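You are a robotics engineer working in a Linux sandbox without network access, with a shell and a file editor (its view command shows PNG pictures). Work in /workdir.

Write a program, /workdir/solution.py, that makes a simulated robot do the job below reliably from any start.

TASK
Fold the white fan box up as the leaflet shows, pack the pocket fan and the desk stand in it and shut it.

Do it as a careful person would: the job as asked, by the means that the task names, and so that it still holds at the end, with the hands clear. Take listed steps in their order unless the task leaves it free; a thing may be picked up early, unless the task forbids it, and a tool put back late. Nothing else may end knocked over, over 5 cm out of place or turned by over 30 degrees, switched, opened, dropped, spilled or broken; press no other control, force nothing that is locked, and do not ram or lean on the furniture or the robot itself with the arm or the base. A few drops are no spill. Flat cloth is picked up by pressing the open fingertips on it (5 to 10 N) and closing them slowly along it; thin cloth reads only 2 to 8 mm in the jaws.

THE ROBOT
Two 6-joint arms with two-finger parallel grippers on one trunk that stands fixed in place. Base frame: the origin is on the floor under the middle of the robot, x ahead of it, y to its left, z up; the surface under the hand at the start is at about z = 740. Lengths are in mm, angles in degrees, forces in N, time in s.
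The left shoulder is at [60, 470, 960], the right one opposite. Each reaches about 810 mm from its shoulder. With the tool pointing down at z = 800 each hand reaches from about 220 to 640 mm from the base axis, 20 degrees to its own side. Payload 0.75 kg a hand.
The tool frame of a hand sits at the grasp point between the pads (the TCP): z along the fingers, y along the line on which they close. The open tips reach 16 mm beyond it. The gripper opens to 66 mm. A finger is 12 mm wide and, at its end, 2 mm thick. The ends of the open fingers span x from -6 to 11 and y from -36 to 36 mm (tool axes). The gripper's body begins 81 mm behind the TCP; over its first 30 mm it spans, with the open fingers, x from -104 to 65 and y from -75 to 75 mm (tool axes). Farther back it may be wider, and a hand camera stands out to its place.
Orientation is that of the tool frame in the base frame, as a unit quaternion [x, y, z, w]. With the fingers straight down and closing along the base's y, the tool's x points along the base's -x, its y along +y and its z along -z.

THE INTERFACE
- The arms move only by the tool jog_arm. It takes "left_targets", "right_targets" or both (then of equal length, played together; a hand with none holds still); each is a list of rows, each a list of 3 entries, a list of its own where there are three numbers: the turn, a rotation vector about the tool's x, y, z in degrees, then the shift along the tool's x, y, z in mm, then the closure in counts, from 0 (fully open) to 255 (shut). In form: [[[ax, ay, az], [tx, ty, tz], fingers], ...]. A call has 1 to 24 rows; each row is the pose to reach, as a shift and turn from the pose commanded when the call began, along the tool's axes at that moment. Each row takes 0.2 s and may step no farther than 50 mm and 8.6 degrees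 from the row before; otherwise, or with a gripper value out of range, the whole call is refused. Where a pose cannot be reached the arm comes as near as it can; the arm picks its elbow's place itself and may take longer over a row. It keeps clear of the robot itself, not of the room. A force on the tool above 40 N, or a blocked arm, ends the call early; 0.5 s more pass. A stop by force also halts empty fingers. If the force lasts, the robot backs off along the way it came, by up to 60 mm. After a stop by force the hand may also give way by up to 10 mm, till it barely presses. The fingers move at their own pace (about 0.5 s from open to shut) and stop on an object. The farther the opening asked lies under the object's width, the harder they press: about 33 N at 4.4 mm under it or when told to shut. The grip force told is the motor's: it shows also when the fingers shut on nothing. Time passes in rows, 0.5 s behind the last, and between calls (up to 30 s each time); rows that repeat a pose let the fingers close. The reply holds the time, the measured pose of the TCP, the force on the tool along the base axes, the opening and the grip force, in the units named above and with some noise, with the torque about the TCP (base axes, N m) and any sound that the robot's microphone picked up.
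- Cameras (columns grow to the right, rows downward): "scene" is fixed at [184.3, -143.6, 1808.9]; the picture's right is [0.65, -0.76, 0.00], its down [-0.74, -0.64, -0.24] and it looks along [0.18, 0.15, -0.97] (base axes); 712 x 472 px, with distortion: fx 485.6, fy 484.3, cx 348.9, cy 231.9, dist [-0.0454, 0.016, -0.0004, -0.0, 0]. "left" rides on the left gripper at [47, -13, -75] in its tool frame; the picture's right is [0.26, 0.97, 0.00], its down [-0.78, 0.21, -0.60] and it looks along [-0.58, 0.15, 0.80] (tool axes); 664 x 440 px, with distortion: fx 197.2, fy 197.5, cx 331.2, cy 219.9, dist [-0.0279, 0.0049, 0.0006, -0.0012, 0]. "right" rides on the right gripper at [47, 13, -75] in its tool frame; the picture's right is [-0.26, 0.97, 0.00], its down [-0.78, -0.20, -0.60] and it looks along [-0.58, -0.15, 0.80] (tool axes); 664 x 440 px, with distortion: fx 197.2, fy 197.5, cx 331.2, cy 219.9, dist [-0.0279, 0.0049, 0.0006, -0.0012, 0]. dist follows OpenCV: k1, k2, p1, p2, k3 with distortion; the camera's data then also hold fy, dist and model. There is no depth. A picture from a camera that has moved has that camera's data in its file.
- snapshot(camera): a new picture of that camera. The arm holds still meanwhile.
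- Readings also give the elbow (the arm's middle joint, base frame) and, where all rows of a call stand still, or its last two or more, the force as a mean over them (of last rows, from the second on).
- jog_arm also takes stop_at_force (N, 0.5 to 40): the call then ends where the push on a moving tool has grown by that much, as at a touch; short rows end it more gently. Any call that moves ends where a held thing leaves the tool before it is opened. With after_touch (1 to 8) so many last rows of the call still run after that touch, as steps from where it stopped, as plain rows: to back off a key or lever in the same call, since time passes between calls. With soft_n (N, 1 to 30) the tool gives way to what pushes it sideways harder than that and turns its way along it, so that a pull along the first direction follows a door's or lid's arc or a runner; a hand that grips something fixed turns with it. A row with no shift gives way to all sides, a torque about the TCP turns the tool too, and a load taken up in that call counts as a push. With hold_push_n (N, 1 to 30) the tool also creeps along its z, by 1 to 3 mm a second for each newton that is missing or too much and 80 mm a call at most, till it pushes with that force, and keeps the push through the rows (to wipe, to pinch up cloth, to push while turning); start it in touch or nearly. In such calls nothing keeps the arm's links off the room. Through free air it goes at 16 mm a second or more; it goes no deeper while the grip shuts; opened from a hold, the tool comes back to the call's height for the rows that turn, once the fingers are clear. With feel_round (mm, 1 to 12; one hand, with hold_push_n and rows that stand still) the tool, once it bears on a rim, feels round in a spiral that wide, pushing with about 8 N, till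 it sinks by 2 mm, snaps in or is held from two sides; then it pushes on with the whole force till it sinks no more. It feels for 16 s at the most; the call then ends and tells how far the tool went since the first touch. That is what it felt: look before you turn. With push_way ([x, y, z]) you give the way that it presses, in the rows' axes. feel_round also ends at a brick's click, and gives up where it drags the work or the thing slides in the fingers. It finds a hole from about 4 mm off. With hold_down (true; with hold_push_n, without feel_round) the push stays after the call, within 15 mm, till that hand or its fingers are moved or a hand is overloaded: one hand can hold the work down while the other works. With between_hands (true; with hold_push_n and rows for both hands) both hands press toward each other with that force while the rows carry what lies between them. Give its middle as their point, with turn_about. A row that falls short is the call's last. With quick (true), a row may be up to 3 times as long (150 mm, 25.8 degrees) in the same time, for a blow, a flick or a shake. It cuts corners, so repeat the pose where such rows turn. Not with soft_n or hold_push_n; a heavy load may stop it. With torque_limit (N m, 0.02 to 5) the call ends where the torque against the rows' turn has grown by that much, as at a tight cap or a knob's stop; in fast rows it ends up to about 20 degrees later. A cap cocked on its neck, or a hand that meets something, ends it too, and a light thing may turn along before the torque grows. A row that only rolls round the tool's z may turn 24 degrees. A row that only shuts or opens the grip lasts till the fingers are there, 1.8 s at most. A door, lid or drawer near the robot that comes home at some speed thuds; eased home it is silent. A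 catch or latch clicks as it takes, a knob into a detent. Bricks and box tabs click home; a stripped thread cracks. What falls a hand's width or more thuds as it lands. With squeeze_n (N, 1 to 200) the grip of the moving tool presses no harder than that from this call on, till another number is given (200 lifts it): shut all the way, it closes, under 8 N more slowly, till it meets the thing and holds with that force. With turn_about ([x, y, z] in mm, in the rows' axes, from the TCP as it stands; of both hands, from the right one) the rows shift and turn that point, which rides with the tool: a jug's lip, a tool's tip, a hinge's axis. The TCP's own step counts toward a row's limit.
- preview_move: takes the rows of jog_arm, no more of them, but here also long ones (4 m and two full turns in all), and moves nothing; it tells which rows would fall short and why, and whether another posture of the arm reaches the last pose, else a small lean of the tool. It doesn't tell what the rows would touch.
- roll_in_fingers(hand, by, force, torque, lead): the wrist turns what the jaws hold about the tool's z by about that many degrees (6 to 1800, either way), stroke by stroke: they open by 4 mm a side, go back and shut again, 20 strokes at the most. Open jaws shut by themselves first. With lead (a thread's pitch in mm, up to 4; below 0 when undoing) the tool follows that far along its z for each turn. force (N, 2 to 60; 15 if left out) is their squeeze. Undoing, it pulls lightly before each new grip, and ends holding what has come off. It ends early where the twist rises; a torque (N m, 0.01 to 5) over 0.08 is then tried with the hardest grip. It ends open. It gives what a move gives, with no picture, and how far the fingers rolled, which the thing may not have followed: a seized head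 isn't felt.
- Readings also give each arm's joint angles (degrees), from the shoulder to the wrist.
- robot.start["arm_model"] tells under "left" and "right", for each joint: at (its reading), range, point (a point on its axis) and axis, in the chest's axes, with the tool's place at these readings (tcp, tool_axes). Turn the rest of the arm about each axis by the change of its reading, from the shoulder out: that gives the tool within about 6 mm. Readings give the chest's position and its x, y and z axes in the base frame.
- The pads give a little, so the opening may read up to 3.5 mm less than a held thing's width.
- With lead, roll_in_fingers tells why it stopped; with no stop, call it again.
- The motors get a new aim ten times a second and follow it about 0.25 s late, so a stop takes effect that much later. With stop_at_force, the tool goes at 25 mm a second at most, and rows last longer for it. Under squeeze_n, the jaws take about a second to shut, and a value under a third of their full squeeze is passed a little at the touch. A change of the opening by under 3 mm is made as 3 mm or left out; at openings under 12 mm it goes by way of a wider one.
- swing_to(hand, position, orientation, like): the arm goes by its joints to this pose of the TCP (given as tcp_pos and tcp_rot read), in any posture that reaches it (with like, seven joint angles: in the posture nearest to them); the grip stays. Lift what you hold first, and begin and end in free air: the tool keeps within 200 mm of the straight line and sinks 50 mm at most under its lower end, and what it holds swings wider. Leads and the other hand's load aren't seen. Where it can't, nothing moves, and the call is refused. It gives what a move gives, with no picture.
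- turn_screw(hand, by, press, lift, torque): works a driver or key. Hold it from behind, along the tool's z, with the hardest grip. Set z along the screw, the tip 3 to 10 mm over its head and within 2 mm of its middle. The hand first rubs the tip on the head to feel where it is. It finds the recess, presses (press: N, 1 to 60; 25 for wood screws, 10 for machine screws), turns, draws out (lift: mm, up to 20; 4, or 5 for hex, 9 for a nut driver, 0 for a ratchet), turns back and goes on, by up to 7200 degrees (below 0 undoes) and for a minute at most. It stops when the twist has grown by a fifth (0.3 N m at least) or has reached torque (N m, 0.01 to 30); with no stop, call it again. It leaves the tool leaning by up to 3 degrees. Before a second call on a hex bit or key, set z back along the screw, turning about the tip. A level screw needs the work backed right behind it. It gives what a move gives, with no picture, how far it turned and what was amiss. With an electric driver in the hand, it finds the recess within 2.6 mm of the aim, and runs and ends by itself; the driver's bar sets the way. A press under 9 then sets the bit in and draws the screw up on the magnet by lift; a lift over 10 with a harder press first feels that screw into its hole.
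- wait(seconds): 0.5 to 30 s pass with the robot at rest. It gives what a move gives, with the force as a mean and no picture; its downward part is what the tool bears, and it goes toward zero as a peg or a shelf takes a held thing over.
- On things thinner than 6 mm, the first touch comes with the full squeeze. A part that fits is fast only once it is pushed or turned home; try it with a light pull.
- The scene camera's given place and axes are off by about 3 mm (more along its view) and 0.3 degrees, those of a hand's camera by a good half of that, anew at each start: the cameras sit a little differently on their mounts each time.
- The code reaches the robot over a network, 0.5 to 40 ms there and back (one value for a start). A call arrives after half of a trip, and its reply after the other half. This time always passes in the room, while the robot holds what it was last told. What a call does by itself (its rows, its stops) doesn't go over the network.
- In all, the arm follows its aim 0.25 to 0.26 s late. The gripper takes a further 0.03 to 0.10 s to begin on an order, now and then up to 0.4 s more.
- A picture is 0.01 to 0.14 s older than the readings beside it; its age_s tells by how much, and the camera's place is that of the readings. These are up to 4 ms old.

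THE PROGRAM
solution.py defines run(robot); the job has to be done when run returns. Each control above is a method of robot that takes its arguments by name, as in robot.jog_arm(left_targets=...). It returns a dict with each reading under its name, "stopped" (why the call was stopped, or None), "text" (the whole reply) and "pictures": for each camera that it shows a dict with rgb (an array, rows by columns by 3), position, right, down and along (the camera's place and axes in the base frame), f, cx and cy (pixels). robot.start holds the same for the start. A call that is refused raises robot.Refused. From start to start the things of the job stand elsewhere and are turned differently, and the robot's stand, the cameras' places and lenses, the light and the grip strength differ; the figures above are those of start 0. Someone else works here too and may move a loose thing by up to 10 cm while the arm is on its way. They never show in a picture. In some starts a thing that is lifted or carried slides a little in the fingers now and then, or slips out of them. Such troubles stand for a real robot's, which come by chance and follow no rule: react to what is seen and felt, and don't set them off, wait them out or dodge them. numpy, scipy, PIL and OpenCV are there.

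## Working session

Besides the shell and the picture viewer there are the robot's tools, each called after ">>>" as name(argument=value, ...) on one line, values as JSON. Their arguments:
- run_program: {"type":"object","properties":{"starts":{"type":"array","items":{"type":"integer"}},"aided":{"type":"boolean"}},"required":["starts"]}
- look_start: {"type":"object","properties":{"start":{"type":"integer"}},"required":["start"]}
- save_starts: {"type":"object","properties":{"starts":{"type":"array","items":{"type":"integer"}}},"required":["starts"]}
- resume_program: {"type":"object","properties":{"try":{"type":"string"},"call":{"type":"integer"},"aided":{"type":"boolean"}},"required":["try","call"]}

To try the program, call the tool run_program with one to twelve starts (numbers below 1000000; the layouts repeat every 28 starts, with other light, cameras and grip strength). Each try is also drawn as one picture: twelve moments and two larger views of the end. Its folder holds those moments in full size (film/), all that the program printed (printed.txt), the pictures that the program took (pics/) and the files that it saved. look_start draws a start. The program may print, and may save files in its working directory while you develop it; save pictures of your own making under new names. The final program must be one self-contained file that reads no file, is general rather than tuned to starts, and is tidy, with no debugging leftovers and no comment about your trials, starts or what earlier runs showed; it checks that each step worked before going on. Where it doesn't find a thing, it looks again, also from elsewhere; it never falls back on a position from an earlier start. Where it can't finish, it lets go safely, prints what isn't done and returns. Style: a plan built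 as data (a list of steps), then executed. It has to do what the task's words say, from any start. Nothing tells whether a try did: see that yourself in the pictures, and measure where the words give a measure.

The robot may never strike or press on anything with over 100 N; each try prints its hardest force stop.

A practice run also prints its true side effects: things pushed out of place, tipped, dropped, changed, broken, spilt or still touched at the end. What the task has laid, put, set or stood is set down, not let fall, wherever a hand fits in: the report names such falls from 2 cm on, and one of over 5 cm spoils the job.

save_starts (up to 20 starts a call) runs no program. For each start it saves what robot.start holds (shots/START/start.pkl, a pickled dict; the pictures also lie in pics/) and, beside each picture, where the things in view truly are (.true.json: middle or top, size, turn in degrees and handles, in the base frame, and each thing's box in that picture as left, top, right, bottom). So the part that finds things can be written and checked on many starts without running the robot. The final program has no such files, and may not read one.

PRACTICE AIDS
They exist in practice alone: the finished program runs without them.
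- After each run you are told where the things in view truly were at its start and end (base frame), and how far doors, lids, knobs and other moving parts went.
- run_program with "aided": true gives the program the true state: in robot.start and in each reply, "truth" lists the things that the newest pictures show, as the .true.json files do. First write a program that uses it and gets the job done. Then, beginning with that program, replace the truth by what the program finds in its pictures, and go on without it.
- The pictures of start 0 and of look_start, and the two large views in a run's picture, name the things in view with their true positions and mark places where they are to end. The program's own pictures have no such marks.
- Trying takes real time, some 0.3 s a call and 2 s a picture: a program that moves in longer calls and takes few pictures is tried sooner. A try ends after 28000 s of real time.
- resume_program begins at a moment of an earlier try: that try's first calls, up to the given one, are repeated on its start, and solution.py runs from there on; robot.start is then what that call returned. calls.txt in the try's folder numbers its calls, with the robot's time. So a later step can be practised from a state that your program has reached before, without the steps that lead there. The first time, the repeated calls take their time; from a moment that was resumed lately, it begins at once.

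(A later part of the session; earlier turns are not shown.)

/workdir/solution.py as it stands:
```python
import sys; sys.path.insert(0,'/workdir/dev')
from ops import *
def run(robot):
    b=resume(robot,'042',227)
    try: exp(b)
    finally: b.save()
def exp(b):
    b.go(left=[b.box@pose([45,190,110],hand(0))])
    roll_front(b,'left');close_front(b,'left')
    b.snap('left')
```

```bash
cd /workdir; wc -l dev/*.py solution.py; cat dev/core.py
```

```text
   22 dev/cmdfit.py
  147 dev/core.py
   35 dev/exp12.py
    6 dev/jl.py
    9 dev/leaf.py
  114 dev/lib.py
   12 dev/maps.py
   14 dev/mont.py
  142 dev/ops.py
   15 dev/show.py
  103 dev/vis.py
   10 solution.py
  629 total
from vis import *
from scipy.optimize import least_squares
TIP=pose([0,0,16.5])
SAG=np.array([0,.114,.125,.6,.2,.8]);RUB=np.array([.03,.88,.5,.17,.26,.15]);STIFF=np.array([3,4.4,4,.85,2.5,.6])
HANDS=('left','right')
def aim(yaw,lean=0,roll=0): return rz(yaw)@ry(-lean)@DOWN@rz(roll)
class Unreachable(Exception):pass
class Arm:
    def __init__(s,name,start):
        s.name=name;s.ch=Chain(start['arm_model'][name]);s.off=np.zeros(6);s.tool=TIP.copy()
        s.mount=inv(read_pose(start,name))@cam_pose(start['pictures'][name]);s.camfix=np.eye(4)
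        s.read(start);s.cmd=s.ch.fk(s.q);s.want=s.q.copy();s.way=np.zeros(6);s.grip=0;s.push=np.zeros(3);s.bias=np.zeros((2,6))
    def read(s,r):
        q=read_q(r,s.name);T,J=s.ch.jac(q);J=J[:3];s.q=q+J.T@np.linalg.solve(J@J.T+9000*np.eye(3),np.array(r[s.name+'_tcp_pos'])-T[:3,3])
        s.force=np.array(r[s.name+'_ft_force']);s.width=r[s.name+'_grip_width']
    def tip(s,q=None): return s.ch.fk((s.q if q is None else q)+s.off)@s.tool
    def eye(s,q=None): return s.ch.fk((s.q if q is None else q)+s.off)@s.mount@s.camfix
    def solve(s,T,q):
        q,e=s.ch.ik(T@inv(s.tool),q+s.off);q=q-s.off
        if e>1 or q[2]<np.radians(14) or (q<s.ch.lim[:,0]+.04).any() or (q>s.ch.lim[:,1]-.04).any():raise Unreachable(f'{s.name} {T[:3,3]} q={np.degrees(q)} e={e:.1f}')
        return q
    def order(s,q,way,push):
        T,p,a=s.ch.fk(q,True)
        def torque(x,f,j):t=(a*np.cross(x-p,f)).sum(1)/1000;t[j+1:]=0;return t
        g=sum(torque(x,[0,0,-9.81*m],j) for m,x,j in((.8,(p[1]+p[2])/2,1),(.75,.4*p[2]+.6*p[3],2),(.4,(p[3]+p[4])/2,3),(.1,(p[4]+p[5])/2,4),(.8,app(T,[-15,0,-95]),5)))
        b=np.where(way>0,s.bias[0],s.bias[1])*np.abs(way)
        return s.ch.fk(q+np.radians(RUB*way-SAG*g+b+torque(app(T,TIP[:3,3]),push,5)/STIFF))
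    def load(s):
        """The force that the tip exerts, from how far the joints trail their aim."""
        T,p,a=s.ch.fk(s.q,True);J=np.cross(a,app(T,TIP[:3,3])-p)/1000/STIFF[:,None];w=np.array([3,1,1,1,1,.3])[:,None]
        return s.push+np.linalg.lstsq(J*w,np.degrees(s.want-s.q)*w[:,0],rcond=None)[0]
    def plan(s,pts,step,turn):
        """pts: (tip pose, opening or None, push or None) -> rows"""
        A=s.tip(s.want);rows=[];q=s.want;g=s.grip;f=s.push;way=s.way
        for B,w,F in pts:
            B=A if B is None else B;G=g if w is None else 255*(1-w/66);F=f if F is None else np.array(F,float)
            d=diff(B,A);n=max(1,int(np.ceil(max(np.linalg.norm(d[:3])/step,np.linalg.norm(d[3:])/turn))))
            for k in np.arange(1,n+1)/n:
                q1=s.solve(blend(A,B,k),q);dq=np.degrees(q1-q);way=np.clip(way+dq/.06,-1,1);q=q1
                rows.append((s.order(q,way,f+(F-f)*k),g+(G-g)*k))
            A,g,f=B,G,F
        s.want,s.way,s.push=q,way,f
        return rows
class Bot:
    def __init__(s,robot):
        s.arm={h:Arm(h,robot.start) for h in HANDS};s.n=0;s.scenefix=np.eye(4);s.box=None;s.folds={};s.attach(robot)
    def attach(s,robot):s.robot=robot;s.log=[];s.shots=[];s.states={};s.r=robot.start;s.out=open('out.txt','a',buffering=1)
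    def say(s,*a):print(s.n,*a,file=s.out)
    def take(s,r):
        s.n+=1;s.r=r
        if 'left_tcp_pos' in r:
            for a in s.arm.values():a.read(r)
        s.log.append(dict(n=s.n,r={k:v for k,v in r.items() if k not in('pictures','text')},**{h:dict(q=a.q,want=a.want,cmd=a.cmd,push=a.push,tip=a.tip(),goal=a.tip(a.want)) for h,a in s.arm.items()}))
        for l in r['text'].split('\n'):
            if not l.startswith(('left_','right_','time','chest','left joints','right joints','taken','stops so')) and l.strip():s.say('>>',l[:220])
        s.keep();return r
    def keep(s):s.states[s.n]=pickle.dumps({k:v for k,v in s.__dict__.items() if k not in('robot','log','shots','out','r','states')})
    def swing(s,h,T):
        a=s.arm[h];q=a.solve(T,a.q);C=a.ch.fk(q)
        r=s.robot.swing_to(hand=h,position=C[:3,3].tolist(),orientation=Rot.from_matrix(C[:3,:3]).as_quat().tolist(),like=np.insert(np.degrees(q),2,0).tolist())
        a.cmd=C;a.way=np.zeros(6);a.push=np.zeros(3);s.take(r);a.want=a.q.copy();s.keep()
    def play(s,rows,**kw):
        n=max(map(len,rows.values()));rows={h:[(s.arm[h].cmd,s.arm[h].grip)]+r+r[-1:]*(n-len(r)) for h,r in rows.items()}
        fine={h:[] for h in rows}
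        for i in range(n):
            D=[diff(r[i+1][0],r[i][0]) for r in rows.values()];m=max(1,int(np.ceil(max(max(np.linalg.norm(d[:3])/48,np.linalg.norm(d[3:])/8.4) for d in D))))
            for h,r in rows.items():fine[h]+=[(blend(r[i][0],r[i+1][0],(k+1)/m),r[i+1][1]) for k in range(m)]
        n=len(fine[h]);size=int(np.ceil(n/np.ceil(n/24)))
        for i in range(0,n,size):
            arg={}
            for h,r in fine.items():
                a=s.arm[h];I=inv(a.cmd);r=r[i:i+size]
                arg[h+'_targets']=[[np.degrees(rlog((I@T)[:3,:3])).tolist(),(I@T)[:3,3].tolist(),int(round(g))] for T,g in r];a.cmd,a.grip=r[-1]
            r=s.take(s.robot.jog_arm(**arg,**kw))
            if r['stopped']:
                for h in rows:
                    a=s.arm[h];a.want=a.q.copy();a.way=np.zeros(6);a.push=np.zeros(3);a.cmd=a.order(a.q,a.way,a.push)
                s.keep();return r
            if 'out of reach' in r['text']:raise RuntimeError('out of reach')
        return r
    def go(s,step=30,turn=7,hold=0,kw={},**paths):
        rows={h:s.arm[h].plan([(p,None,None) if isinstance(p,np.ndarray) else (tuple(p)+(None,None))[:3] for p in pts],step,turn) for h,pts in paths.items()}
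        n=max(map(len,rows.values()))
        return s.play({h:r+r[-1:]*(n-len(r)+hold) for h,r in rows.items()},**kw)
    def settle(s,*hands,tol=1.,tries=3):
        for _ in range(tries):
            rows={}
            for h in hands:
                a=s.arm[h];e=np.degrees(a.want-a.q)
                if np.linalg.norm(diff(a.tip(),a.tip(a.want))[:3])<tol:continue
                for j in range(6):
                    if abs(a.way[j])>.9:a.bias[int(a.way[j]<0),j]=np.clip(a.bias[int(a.way[j]<0),j]+.6*e[j],-.5,.5)
                a.way=np.where(np.abs(e)>.07,np.sign(e),0);rows[h]=[(a.order(a.want,a.way,a.push),a.grip)]
            if not rows:break
            s.play(rows)
    def snap(s,c,tag=''):
        r=s.take(s.robot.snapshot(camera=c));p=r['pictures'][c]
        v=dict(cam=c,tag=tag,n=s.n,pic=p,q={h:a.q for h,a in s.arm.items()},truth=r.get('truth'),eye=cam_pose(p)@s.scenefix if c=='scene' else s.arm[c].eye(),tips={h:a.tip() for h,a in s.arm.items()},box=s.box,folds=dict(s.folds))
        s.shots.append(v);return v
    def state(s,tag='',hs='lr',tr=True):
        I=inv(s.box);f=lambda x,p=1:','.join(f'{v:.{p}f}' for v in x)
        s.say(tag,*[f"{h[0]}:{f((I@a.tip())[:3,3])} e{f(I[:3,:3]@diff(a.tip(),a.tip(a.want))[:3])} w{a.width:.0f} F{f(I[:3,:3]@a.load())}" for h,a in s.arm.items() if h[0] in hs],truth_line(s.r.get('truth',[])) if tr else '')
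    def save(s):pickle.dump(dict(log=s.log,shots=s.shots),open('log.pkl','wb'));pickle.dump(s.states,open('states.pkl','wb'))
    def mark(s):
        pickle.dump({k:v for k,v in s.__dict__.items() if k not in('robot','log','shots','out','r')},open(f'state{s.n}.pkl','wb'));s.say('MARK',s.n)
    def calibrate(s,views):
        obs=[]
        for v in views:
            C,n,rms,H=fit_view(v['pic'],inv(s.box)@v['eye'])
            if n>60 and rms<.5:
                cov=np.linalg.inv(H)*1.5**2+np.diag([.4,.4,.4,.08,.08,.08])**2;obs.append((v,C,np.linalg.cholesky(np.linalg.inv(cov)).T))
        B0=s.box
        def put(x):
            s.box=B0@pose([x[0],x[1],0],rz(x[2]));s.scenefix=twist(x[3:9])
            for a,y in zip(s.arm.values(),x[9:].reshape(2,12)):a.off=np.radians(y[:6]);a.camfix=twist(y[6:])
        sig=np.r_[50,50,20,3,3,5,.3,.3,.3,[1,1,1,2,2,2.5,2,2,2,.2,.2,.2]*2]
        def res(x):
            put(x);r=[x/sig]
            for v,C,W in obs:
                E=cam_pose(v['pic'])@s.scenefix if v['cam']=='scene' else s.arm[v['cam']].eye(v['q'][v['cam']])
                r.append(W@diff(inv(s.box@C)@E,np.eye(4)))
            return np.concatenate(r)
        f=least_squares(res,np.zeros(33),x_scale=sig,max_nfev=8);put(f.x)
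        s.say('cal',len(obs),len(views),np.linalg.norm(f.fun[33:].reshape(-1,6),axis=1),f.x[:3],f.x[9:21],f.x[21:])
def resume(robot,path,n=None):
    import glob
    st=pickle.load(open(path,'rb')) if n is None else pickle.loads(pickle.load(open(glob.glob(f'/workdir/runs/{path}*/states.pkl')[0],'rb'))[n])
    b=Bot.__new__(Bot);b.__dict__.update(st);b.attach(robot);return b
def at(b,u,v,z,yaw=0,lean=0,roll=0): return b.box@pose([u,v,z],aim(yaw,lean,roll))
PARK={'left':pose([300,400,950],aim(-20)),'right':pose([300,-400,950],aim(20))}
def begin(robot):
    b=Bot(robot);b.box=truth_box(robot.start['truth'])
    [b.swing(h,PARK[h]) for h in HANDS];V=[b.snap('scene')]
    c=b.box[:3,3]
    for h,sg in(('left',1),('right',-1)):
        for x,y,z,yaw,lean,roll in((330,200,130,-90,0,0),(400,160,90,-50,20,30),(330,60,130,-90,20,-50),(450,40,110,-45,35,-30),(320,-30,110,-80,30,40),(300,120,90,-120,10,0)):
            b.go(step=45,**{h:[pose([x,sg*y+.5*(c[1]-30),740+z],aim(sg*yaw,lean,sg*roll))]});V.append(b.snap(h))
        b.go(step=45,**{h:[PARK[h]]})
    b.calibrate(V);b.say('box err',diff(b.box,truth_box(b.r['truth'])));b.mark()
    return b

def tipat(b,u,v,z,R,finger=0,w=66):
    """Pose that puts the inner edge of one fingertip (finger=+-1 along the tool's y) at u,v,z."""
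    return b.box@pose(np.array([u,v,z])-R[:,1]*finger*w/2,R)
def corner(b,p,R,finger=0,w=66):
    """Pose that puts the lowest corner of one fingertip's inner edge at p (box frame)."""
    return b.box@pose(np.array(p,float)-R[:,1]*finger*w/2+R[:,0]*6*np.clip(R[2,0]*8,-1,1),R)
```

```bash
cd /workdir; cat dev/ops.py; cat solution.py
```

```text
from core import *
OTHER={'left':'right','right':'left'};SIGN={'left':1,'right':-1}
def hand(facing,lean=0,tilt=0): return rz(facing)@rx(tilt)@ry(-lean)@DOWN
def finger(p,R,side=0,w=66):
    return pose(np.array(p,float)-R[:,1]*side*w/2+R[:,0]*6*np.clip(R[2,0]*8,-1,1),R)
def flat(x,y,yaw,z=740): return pose([x,y,z],rz(yaw))
def yaw_of(T): return np.degrees(np.arctan2(T[1,0],T[0,0]))
def sc(a): return np.sin(np.radians(a)),np.cos(np.radians(a))
def locate(b,views):
    obs=[]
    for v in views:
        if v['truth']:b.folds.update(truth_folds(v['truth']))
    for v in views:
        C,n,rms,H=fit_view(v['pic'],inv(b.box)@v['eye'],b.folds)
        if n>40 and rms<.6:
            k=3 if v['cam']=='scene' else 1
            cov=np.linalg.inv(H)*1.5**2+np.diag([.6*k,.6*k,.6*k,.12,.12,.12])**2;obs.append((v,C,np.linalg.cholesky(np.linalg.inv(cov)).T))
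    B0=b.box;put=lambda x:B0@flat(*x,0)
    f=least_squares(lambda x:np.concatenate([x/50]+[W@diff(inv(put(x)@C)@v['eye'],np.eye(4)) for v,C,W in obs]),np.zeros(3),loss='soft_l1',f_scale=2)
    b.box=put(f.x);t=[v['truth'] for v in views if v['truth']]
    b.say('locate',len(obs),len(views),f.x,'res',np.linalg.norm(f.fun[3:].reshape(-1,6),axis=1),'box',b.box[:2,3],round(yaw_of(b.box),1),truth_line(t[-1]) if t else '')
def up(b,h,z=110):
    T=b.arm[h].tip(b.arm[h].want).copy();T[2,3]=max(T[2,3],740+z);return T
def standby(b,h,z=120): return b.box@pose([0,SIGN[h]*170,z],hand(-90*SIGN[h],10))
def look(b):
    b.go(step=40,**{h:[up(b,h),(standby(b,h),66)] for h in HANDS})
    locate(b,[b.snap(c) for c in('scene','left','right')])
def hold(b,h,u=0,v=None,lean=30,force=15,w=66,z=2.8):
    v=-SIGN[h]*-25 if v is None else v
    P=lambda z:b.box@finger([u,v,z],hand(-90*SIGN[h],lean))
    b.go(**{h:[(P(90),w),P(30)]})
    b.go(step=8,**{h:[P(z+6),P(z),(None,None,[0,0,-force/2]),(None,None,[0,0,-force])]});b.state('hold',h[0],0)
def release(b,h,z=110):
    b.go(step=12,**{h:[(None,None,[0,0,0]),up(b,h,25),up(b,h,z)]})
def drag(b,goal,spots,force=10):
    P={h:(lambda z,h=h:b.box@finger([*spots[h],z],hand(-90*SIGN[h],10))) for h in HANDS}
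    b.go(**{h:[(P[h](90),20),P[h](30)] for h in HANDS})
    b.go(step=8,**{h:[P[h](9),P[h](2.8),(None,None,[0,0,-force/2]),(None,None,[0,0,-force])] for h in HANDS});b.state('hold','lr',0)
    d=(goal-b.box)[:3,3];goal=pose(d*min(.1,8/np.linalg.norm(d)))@goal
    B0=b.box;T0={h:b.arm[h].tip(b.arm[h].want) for h in HANDS};n=int(max(np.linalg.norm(diff(goal@inv(B0)@T,T)[:3]) for T in T0.values())/10)+1
    path={}
    for h,T in T0.items():
        L=[blend(B0,goal,k/n)@inv(B0)@T for k in range(n+1)];path[h]=[]
        for A,B in zip(L,L[1:]):
            d=(B-A)[:2,3];path[h].append((B,None,np.r_[.8*force*d/max(np.linalg.norm(d),2),-force]))
    for h in HANDS:
        B,_,f=path[h][-1];path[h].append((B,None,np.r_[1.35*f[:2],-force]))
    b.go(step=50,hold=1,**path);b.state('dragged')
    b.go(**{h:[(None,None,[0,0,-force])] for h in HANDS})
    b.box=blend(B0,goal,.92)
    b.go(step=12,**{h:[(None,None,[0,0,0]),up(b,h,25),up(b,h)] for h in HANDS})
def crease_frame(b,u,v,heading): return b.box@flat(u,v,heading,0)
def pinch_up(b,h,F,way,lean,length,along=0,roll=36,x0=None):
    """way: +-1, the hand faces along +-y of the crease frame F (x outward along the flat panel)."""
    R=lambda t:ry(t)@hand(90*way,lean)
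    P=lambda t,x,z,w:F@finger([x,along,z],R(t),way,w)
    x0=x0 or min(length+5.5-66,-5)
    b.go(**{h:[(P(2.5,x0,80,66),66),P(2.5,x0,25,66)]});b.go(step=8,**{h:[P(2.5,x0,10,66)]});b.settle(h)
    b.go(step=3,**{h:[P(2.5,x0,2.8,66),(None,None,[0,0,-10]),(None,None,[0,0,-20])]})
    b.go(hold=4,kw=dict(squeeze_n=12),**{h:[(None,length-x0-8)]});w=b.arm[h].width;x=x0+(66-w)/2
    b.go(turn=4,**{h:[(P(t,x,2.8,w),None,F[:3,:3]@[-2,0,-20]) for t in(-8,-roll)]})
    b.take(b.robot.wait(seconds=3));b.state('held',h[0])
    b.go(step=6,turn=5,**{h:[P(t,x,2.8,w) for t in(-roll*.75,-roll/2)]+[(None,None,[0,0,0])]})
    b.go(step=4,kw=dict(squeeze_n=200),**{h:[(P(-roll/2,x-2,6,66),66)]*3+[P(-roll/2,x-2,25,66),P(0,x0,70,66)]});b.state('free',h[0])
def fold_over(b,h,F,way,lean,length,peak,start=15,along=0,ramp=10,force=2.5,dwell=3,depth=14,limit=10):
    R=ry(ramp)@hand(90*way,lean);P=lambda x,z:F@finger([x,along,z],R,-way);sl,cl=sc(ramp+5)
    def at(a,f=1):
        s,c=sc(a)
        if a<85-ramp:
            x,z=length*c+1.4*s,1.4+length*s-1.4*c;d=min(depth,(z-2)/cl);x,z=x-d*sl,z-d*cl
        else:x,z=(length-depth)*c+1.4*s,1.4+(length-depth)*s-1.4*c
        side=np.interp(a,[35,65],[7,0])
        return (P(x,z),None,F[:3,:3]@[-f*(force*s+side),0,f*force*c*np.interp(a,[30,60],[.3,1])])
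    b.go(**{h:[(P(length+10,70),66),P(length+10,20)]});b.go(step=6,**{h:[P(length+10,2.5)]})
    b.go(step=5,**{h:[P(length,2.5)]+[at(a) for a in np.arange(start,60,6)]});b.state('60',h[0])
    b.go(step=8,**{h:[at(a) for a in np.linspace(60,peak,12)]},hold=1);b.state('peak',h[0])
    n=b.arm[h].push
    for _ in range(int(dwell/2)):
        reach(b,h,n,limit=limit,tries=1);b.take(b.robot.wait(seconds=1.3));b.state('held',h[0])
    b.go(step=14,**{h:[at(a,0) for a in np.linspace(peak,75,7)]+[P(22,length-depth),P(22,length+30)]});b.state('free',h[0])
def reach(b,h,n,limit=8,tol=1.,tries=4):
    """Pushes harder along n (base axes) till the tip has got to its aim."""
    a=b.arm[h];n=np.array(n,float)/np.linalg.norm(n)
    for _ in range(tries):
        e=n@(a.tip(a.want)-a.tip())[:3,3];f=np.clip(.5*e,-n@a.push,limit-n@a.push)
        if abs(e)<tol or abs(f)<.2:break
        a.push=a.push+f*n
        if e>0:a.way=np.sign(np.round(np.degrees(a.ch.ik(pose(3*n)@a.ch.fk(a.want),a.want)[0]-a.want),1))
        b.play({h:[(a.order(a.want,a.way,a.push),a.grip)]})
def fold_ear(b,h,su,sv,peak,lean=22,z=18,dwell=3,side=86,force=1.5,r=40,t0=-15):
    outer=su*sv;u0=126.5+(z-1.4)/np.tan(np.radians(side))
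    def P(t,z=z,gap=1.4,f=0):
        s,c=sc(t);a,l=r*s-gap*c,r*c+gap*s;w=np.interp(t,[-30,0,45],[66,44,34])
        R=hand(-sv*(90-su*np.interp(t,[70,160],[0,55])),lean)
        return (b.box@pose(np.array([su*(u0-a),sv*(60.7+l),z])-R[:,1]*outer*w/2+R[:,0]*6,R),w,b.box[:3,:3]@[-su*c*f,-sv*s*f,0])
    b.go(**{h:[P(t0,95,gap=16),P(t0,68,gap=16)]});b.go(step=12,**{h:[P(t0,gap=16)]});b.state('ear0',h[0])
    b.go(step=7,**{h:[P(a,f=force*(a>0)) for a in(*range(t0,140,15),peak)]});b.state('ear',h[0])
    reach(b,h,b.arm[h].push)
    if dwell:b.take(b.robot.wait(seconds=dwell))
    b.go(step=12,**{h:[P(a) for a in(135,120,100,80)]+[P(75,gap=12),P(75,90,gap=12)]});b.state('free',h[0])
def on_inner(front,rim,inner,r,out=1.4):
    """(v, z) of a point on the inner wall's under side, r from its crease, and the wall's direction."""
    d=lambda a:np.array(sc(a)[::-1]);a=front+rim+inner
    return np.array([64.1,1.4])+53.1*d(front)+6.7*d(front+rim)+r*d(a)+out*d(a-90),a
def roll_front(b,h,u=45,depth=14,lean=5,peak=118):
    R=hand(0,lean);L=51.6
    def P(v,z,w=None,f=(0,0)):return (b.box@pose([u,v+w/2,z],R),w,b.box[:3,:3]@[0,*f])
    def at(front,rim,inner,r=L-depth,w=20,f=None):
        p,a=on_inner(front,rim,inner,L);s,c=sc(a)
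        if a<71:d=min(L-r,(p[1]-2.5)/.95);p=p-d*np.array([.33,.95])+[2,0]
        else:p=on_inner(front,rim,inner,r)[0]+[np.interp(a,[160,200],[2,0]),0]
        return P(*p,w,f or(-min(11,7.5/s),min(0,8*c)))
    b.go(**{h:[P(190,80,20),P(190,20,20)]});b.go(step=6,**{h:[P(190,3,20)]});b.state('f0',h[0])
    b.go(step=6,**{h:[P(176,3,20),at(0,0,12,f=(-3,0))]+[at(5,7,i,f=(-f,1)) for i,f in((12,12),(20,15),(28,14),(36,12),(44,10))]});b.state('a1',h[0])
    b.go(step=8,hold=3,**{h:[at(0,8,i) for i in np.linspace(60,peak,6)]});b.state('a2',h[0])
    b.go(step=10,**{h:[at(0,0,i,f=(0,0)) for i in(100,80,62)]+[P(185,38,20)]});b.state('a3',h[0])
    turned=lambda a,f:tuple(rz(a)[:2,:2]@f)
    b.go(step=6,**{h:[P(185,4,20)]+[at(0,0,i,13,f=(0,0)) for i in(44,52,60,68)]+[at(2,4,84,13,f=(-10,0))]+[at(a,8,88,13,f=turned(a,[-13,4])) for a in(10,20,30)]});b.state('b1',h[0])
    b.go(step=8,**{h:[at(a,8,88,13,w=20+.7*(a-30),f=turned(a,[-12,3])) for a in(40,50,60,70,80,92)]});b.state('b2',h[0])
    for v,z,f in((38,55,(-8,-8)),(29,48,(-5,-6)),(28,40,(-3,-6)),(28,32,(0,-6))):
        b.go(step=4,**{h:[P(v,z,66,f)]});b.state('p',h[0])
def close_front(b,h):
    b.go(hold=7,kw=dict(squeeze_n=28),**{h:[(None,0)]});b.state('shut',h[0])
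    if b.arm[h].width<5:return
    b.go(hold=6,kw=dict(squeeze_n=8),**{h:[(None,0,[0,0,0])]});b.state('light',h[0])
    for f in(12,18,24,30):
        r=b.go(hold=3,**{h:[(None,None,[0,0,-f])]});b.state(f'f{f}',h[0])
        if 'click' in r['text']:break
    b.go(**{h:[(None,None,[0,0,0])]});b.go(hold=3,kw=dict(squeeze_n=200),**{h:[(None,40)]});b.go(**{h:[up(b,h)]});b.state('up',h[0])
def press_rim(b,h,u=-85,lean=20):
    P=lambda z:b.box@pose([u,59,z],hand(90,lean))
    b.go(step=12,**{h:[(None,None,[0,0,0]),up(b,h,25),up(b,h,75)]})
    b.go(**{h:[(P(85),20)]});b.go(step=6,**{h:[P(66),P(58)]});b.state('rim')
    for f in(5,10,15,20,25,30):
        b.go(**{h:[(None,None,[0,0,-f])]});b.state('rim',h[0])
def nudge(b,h,su,lean=32):
    R=hand(-90*SIGN[h],lean);side=su*SIGN[h]
    P=lambda u,z:(b.box@finger([su*u,SIGN[h]*40,z],R,side,60),60)
    b.go(**{h:[P(146,85)]});b.go(step=10,**{h:[P(146,40)]});b.go(step=4,hold=3,**{h:[P(123,40)]});b.state('nudge',h[0])
    b.go(step=8,**{h:[P(143,40),P(143,90)]});b.state('nudged',h[0])
def grab_base(b,h,u):hold(b,h,u,SIGN[h]*17,force=22,w=6)
def rest(b,h):b.go(step=40,**{h:[up(b,h),(standby(b,h),66)]})
import sys; sys.path.insert(0,'/workdir/dev')
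from ops import *
def run(robot):
    b=resume(robot,'042',227)
    try: exp(b)
    finally: b.save()
def exp(b):
    b.go(left=[b.box@pose([45,190,110],hand(0))])
    roll_front(b,'left');close_front(b,'left')
    b.snap('left')
```

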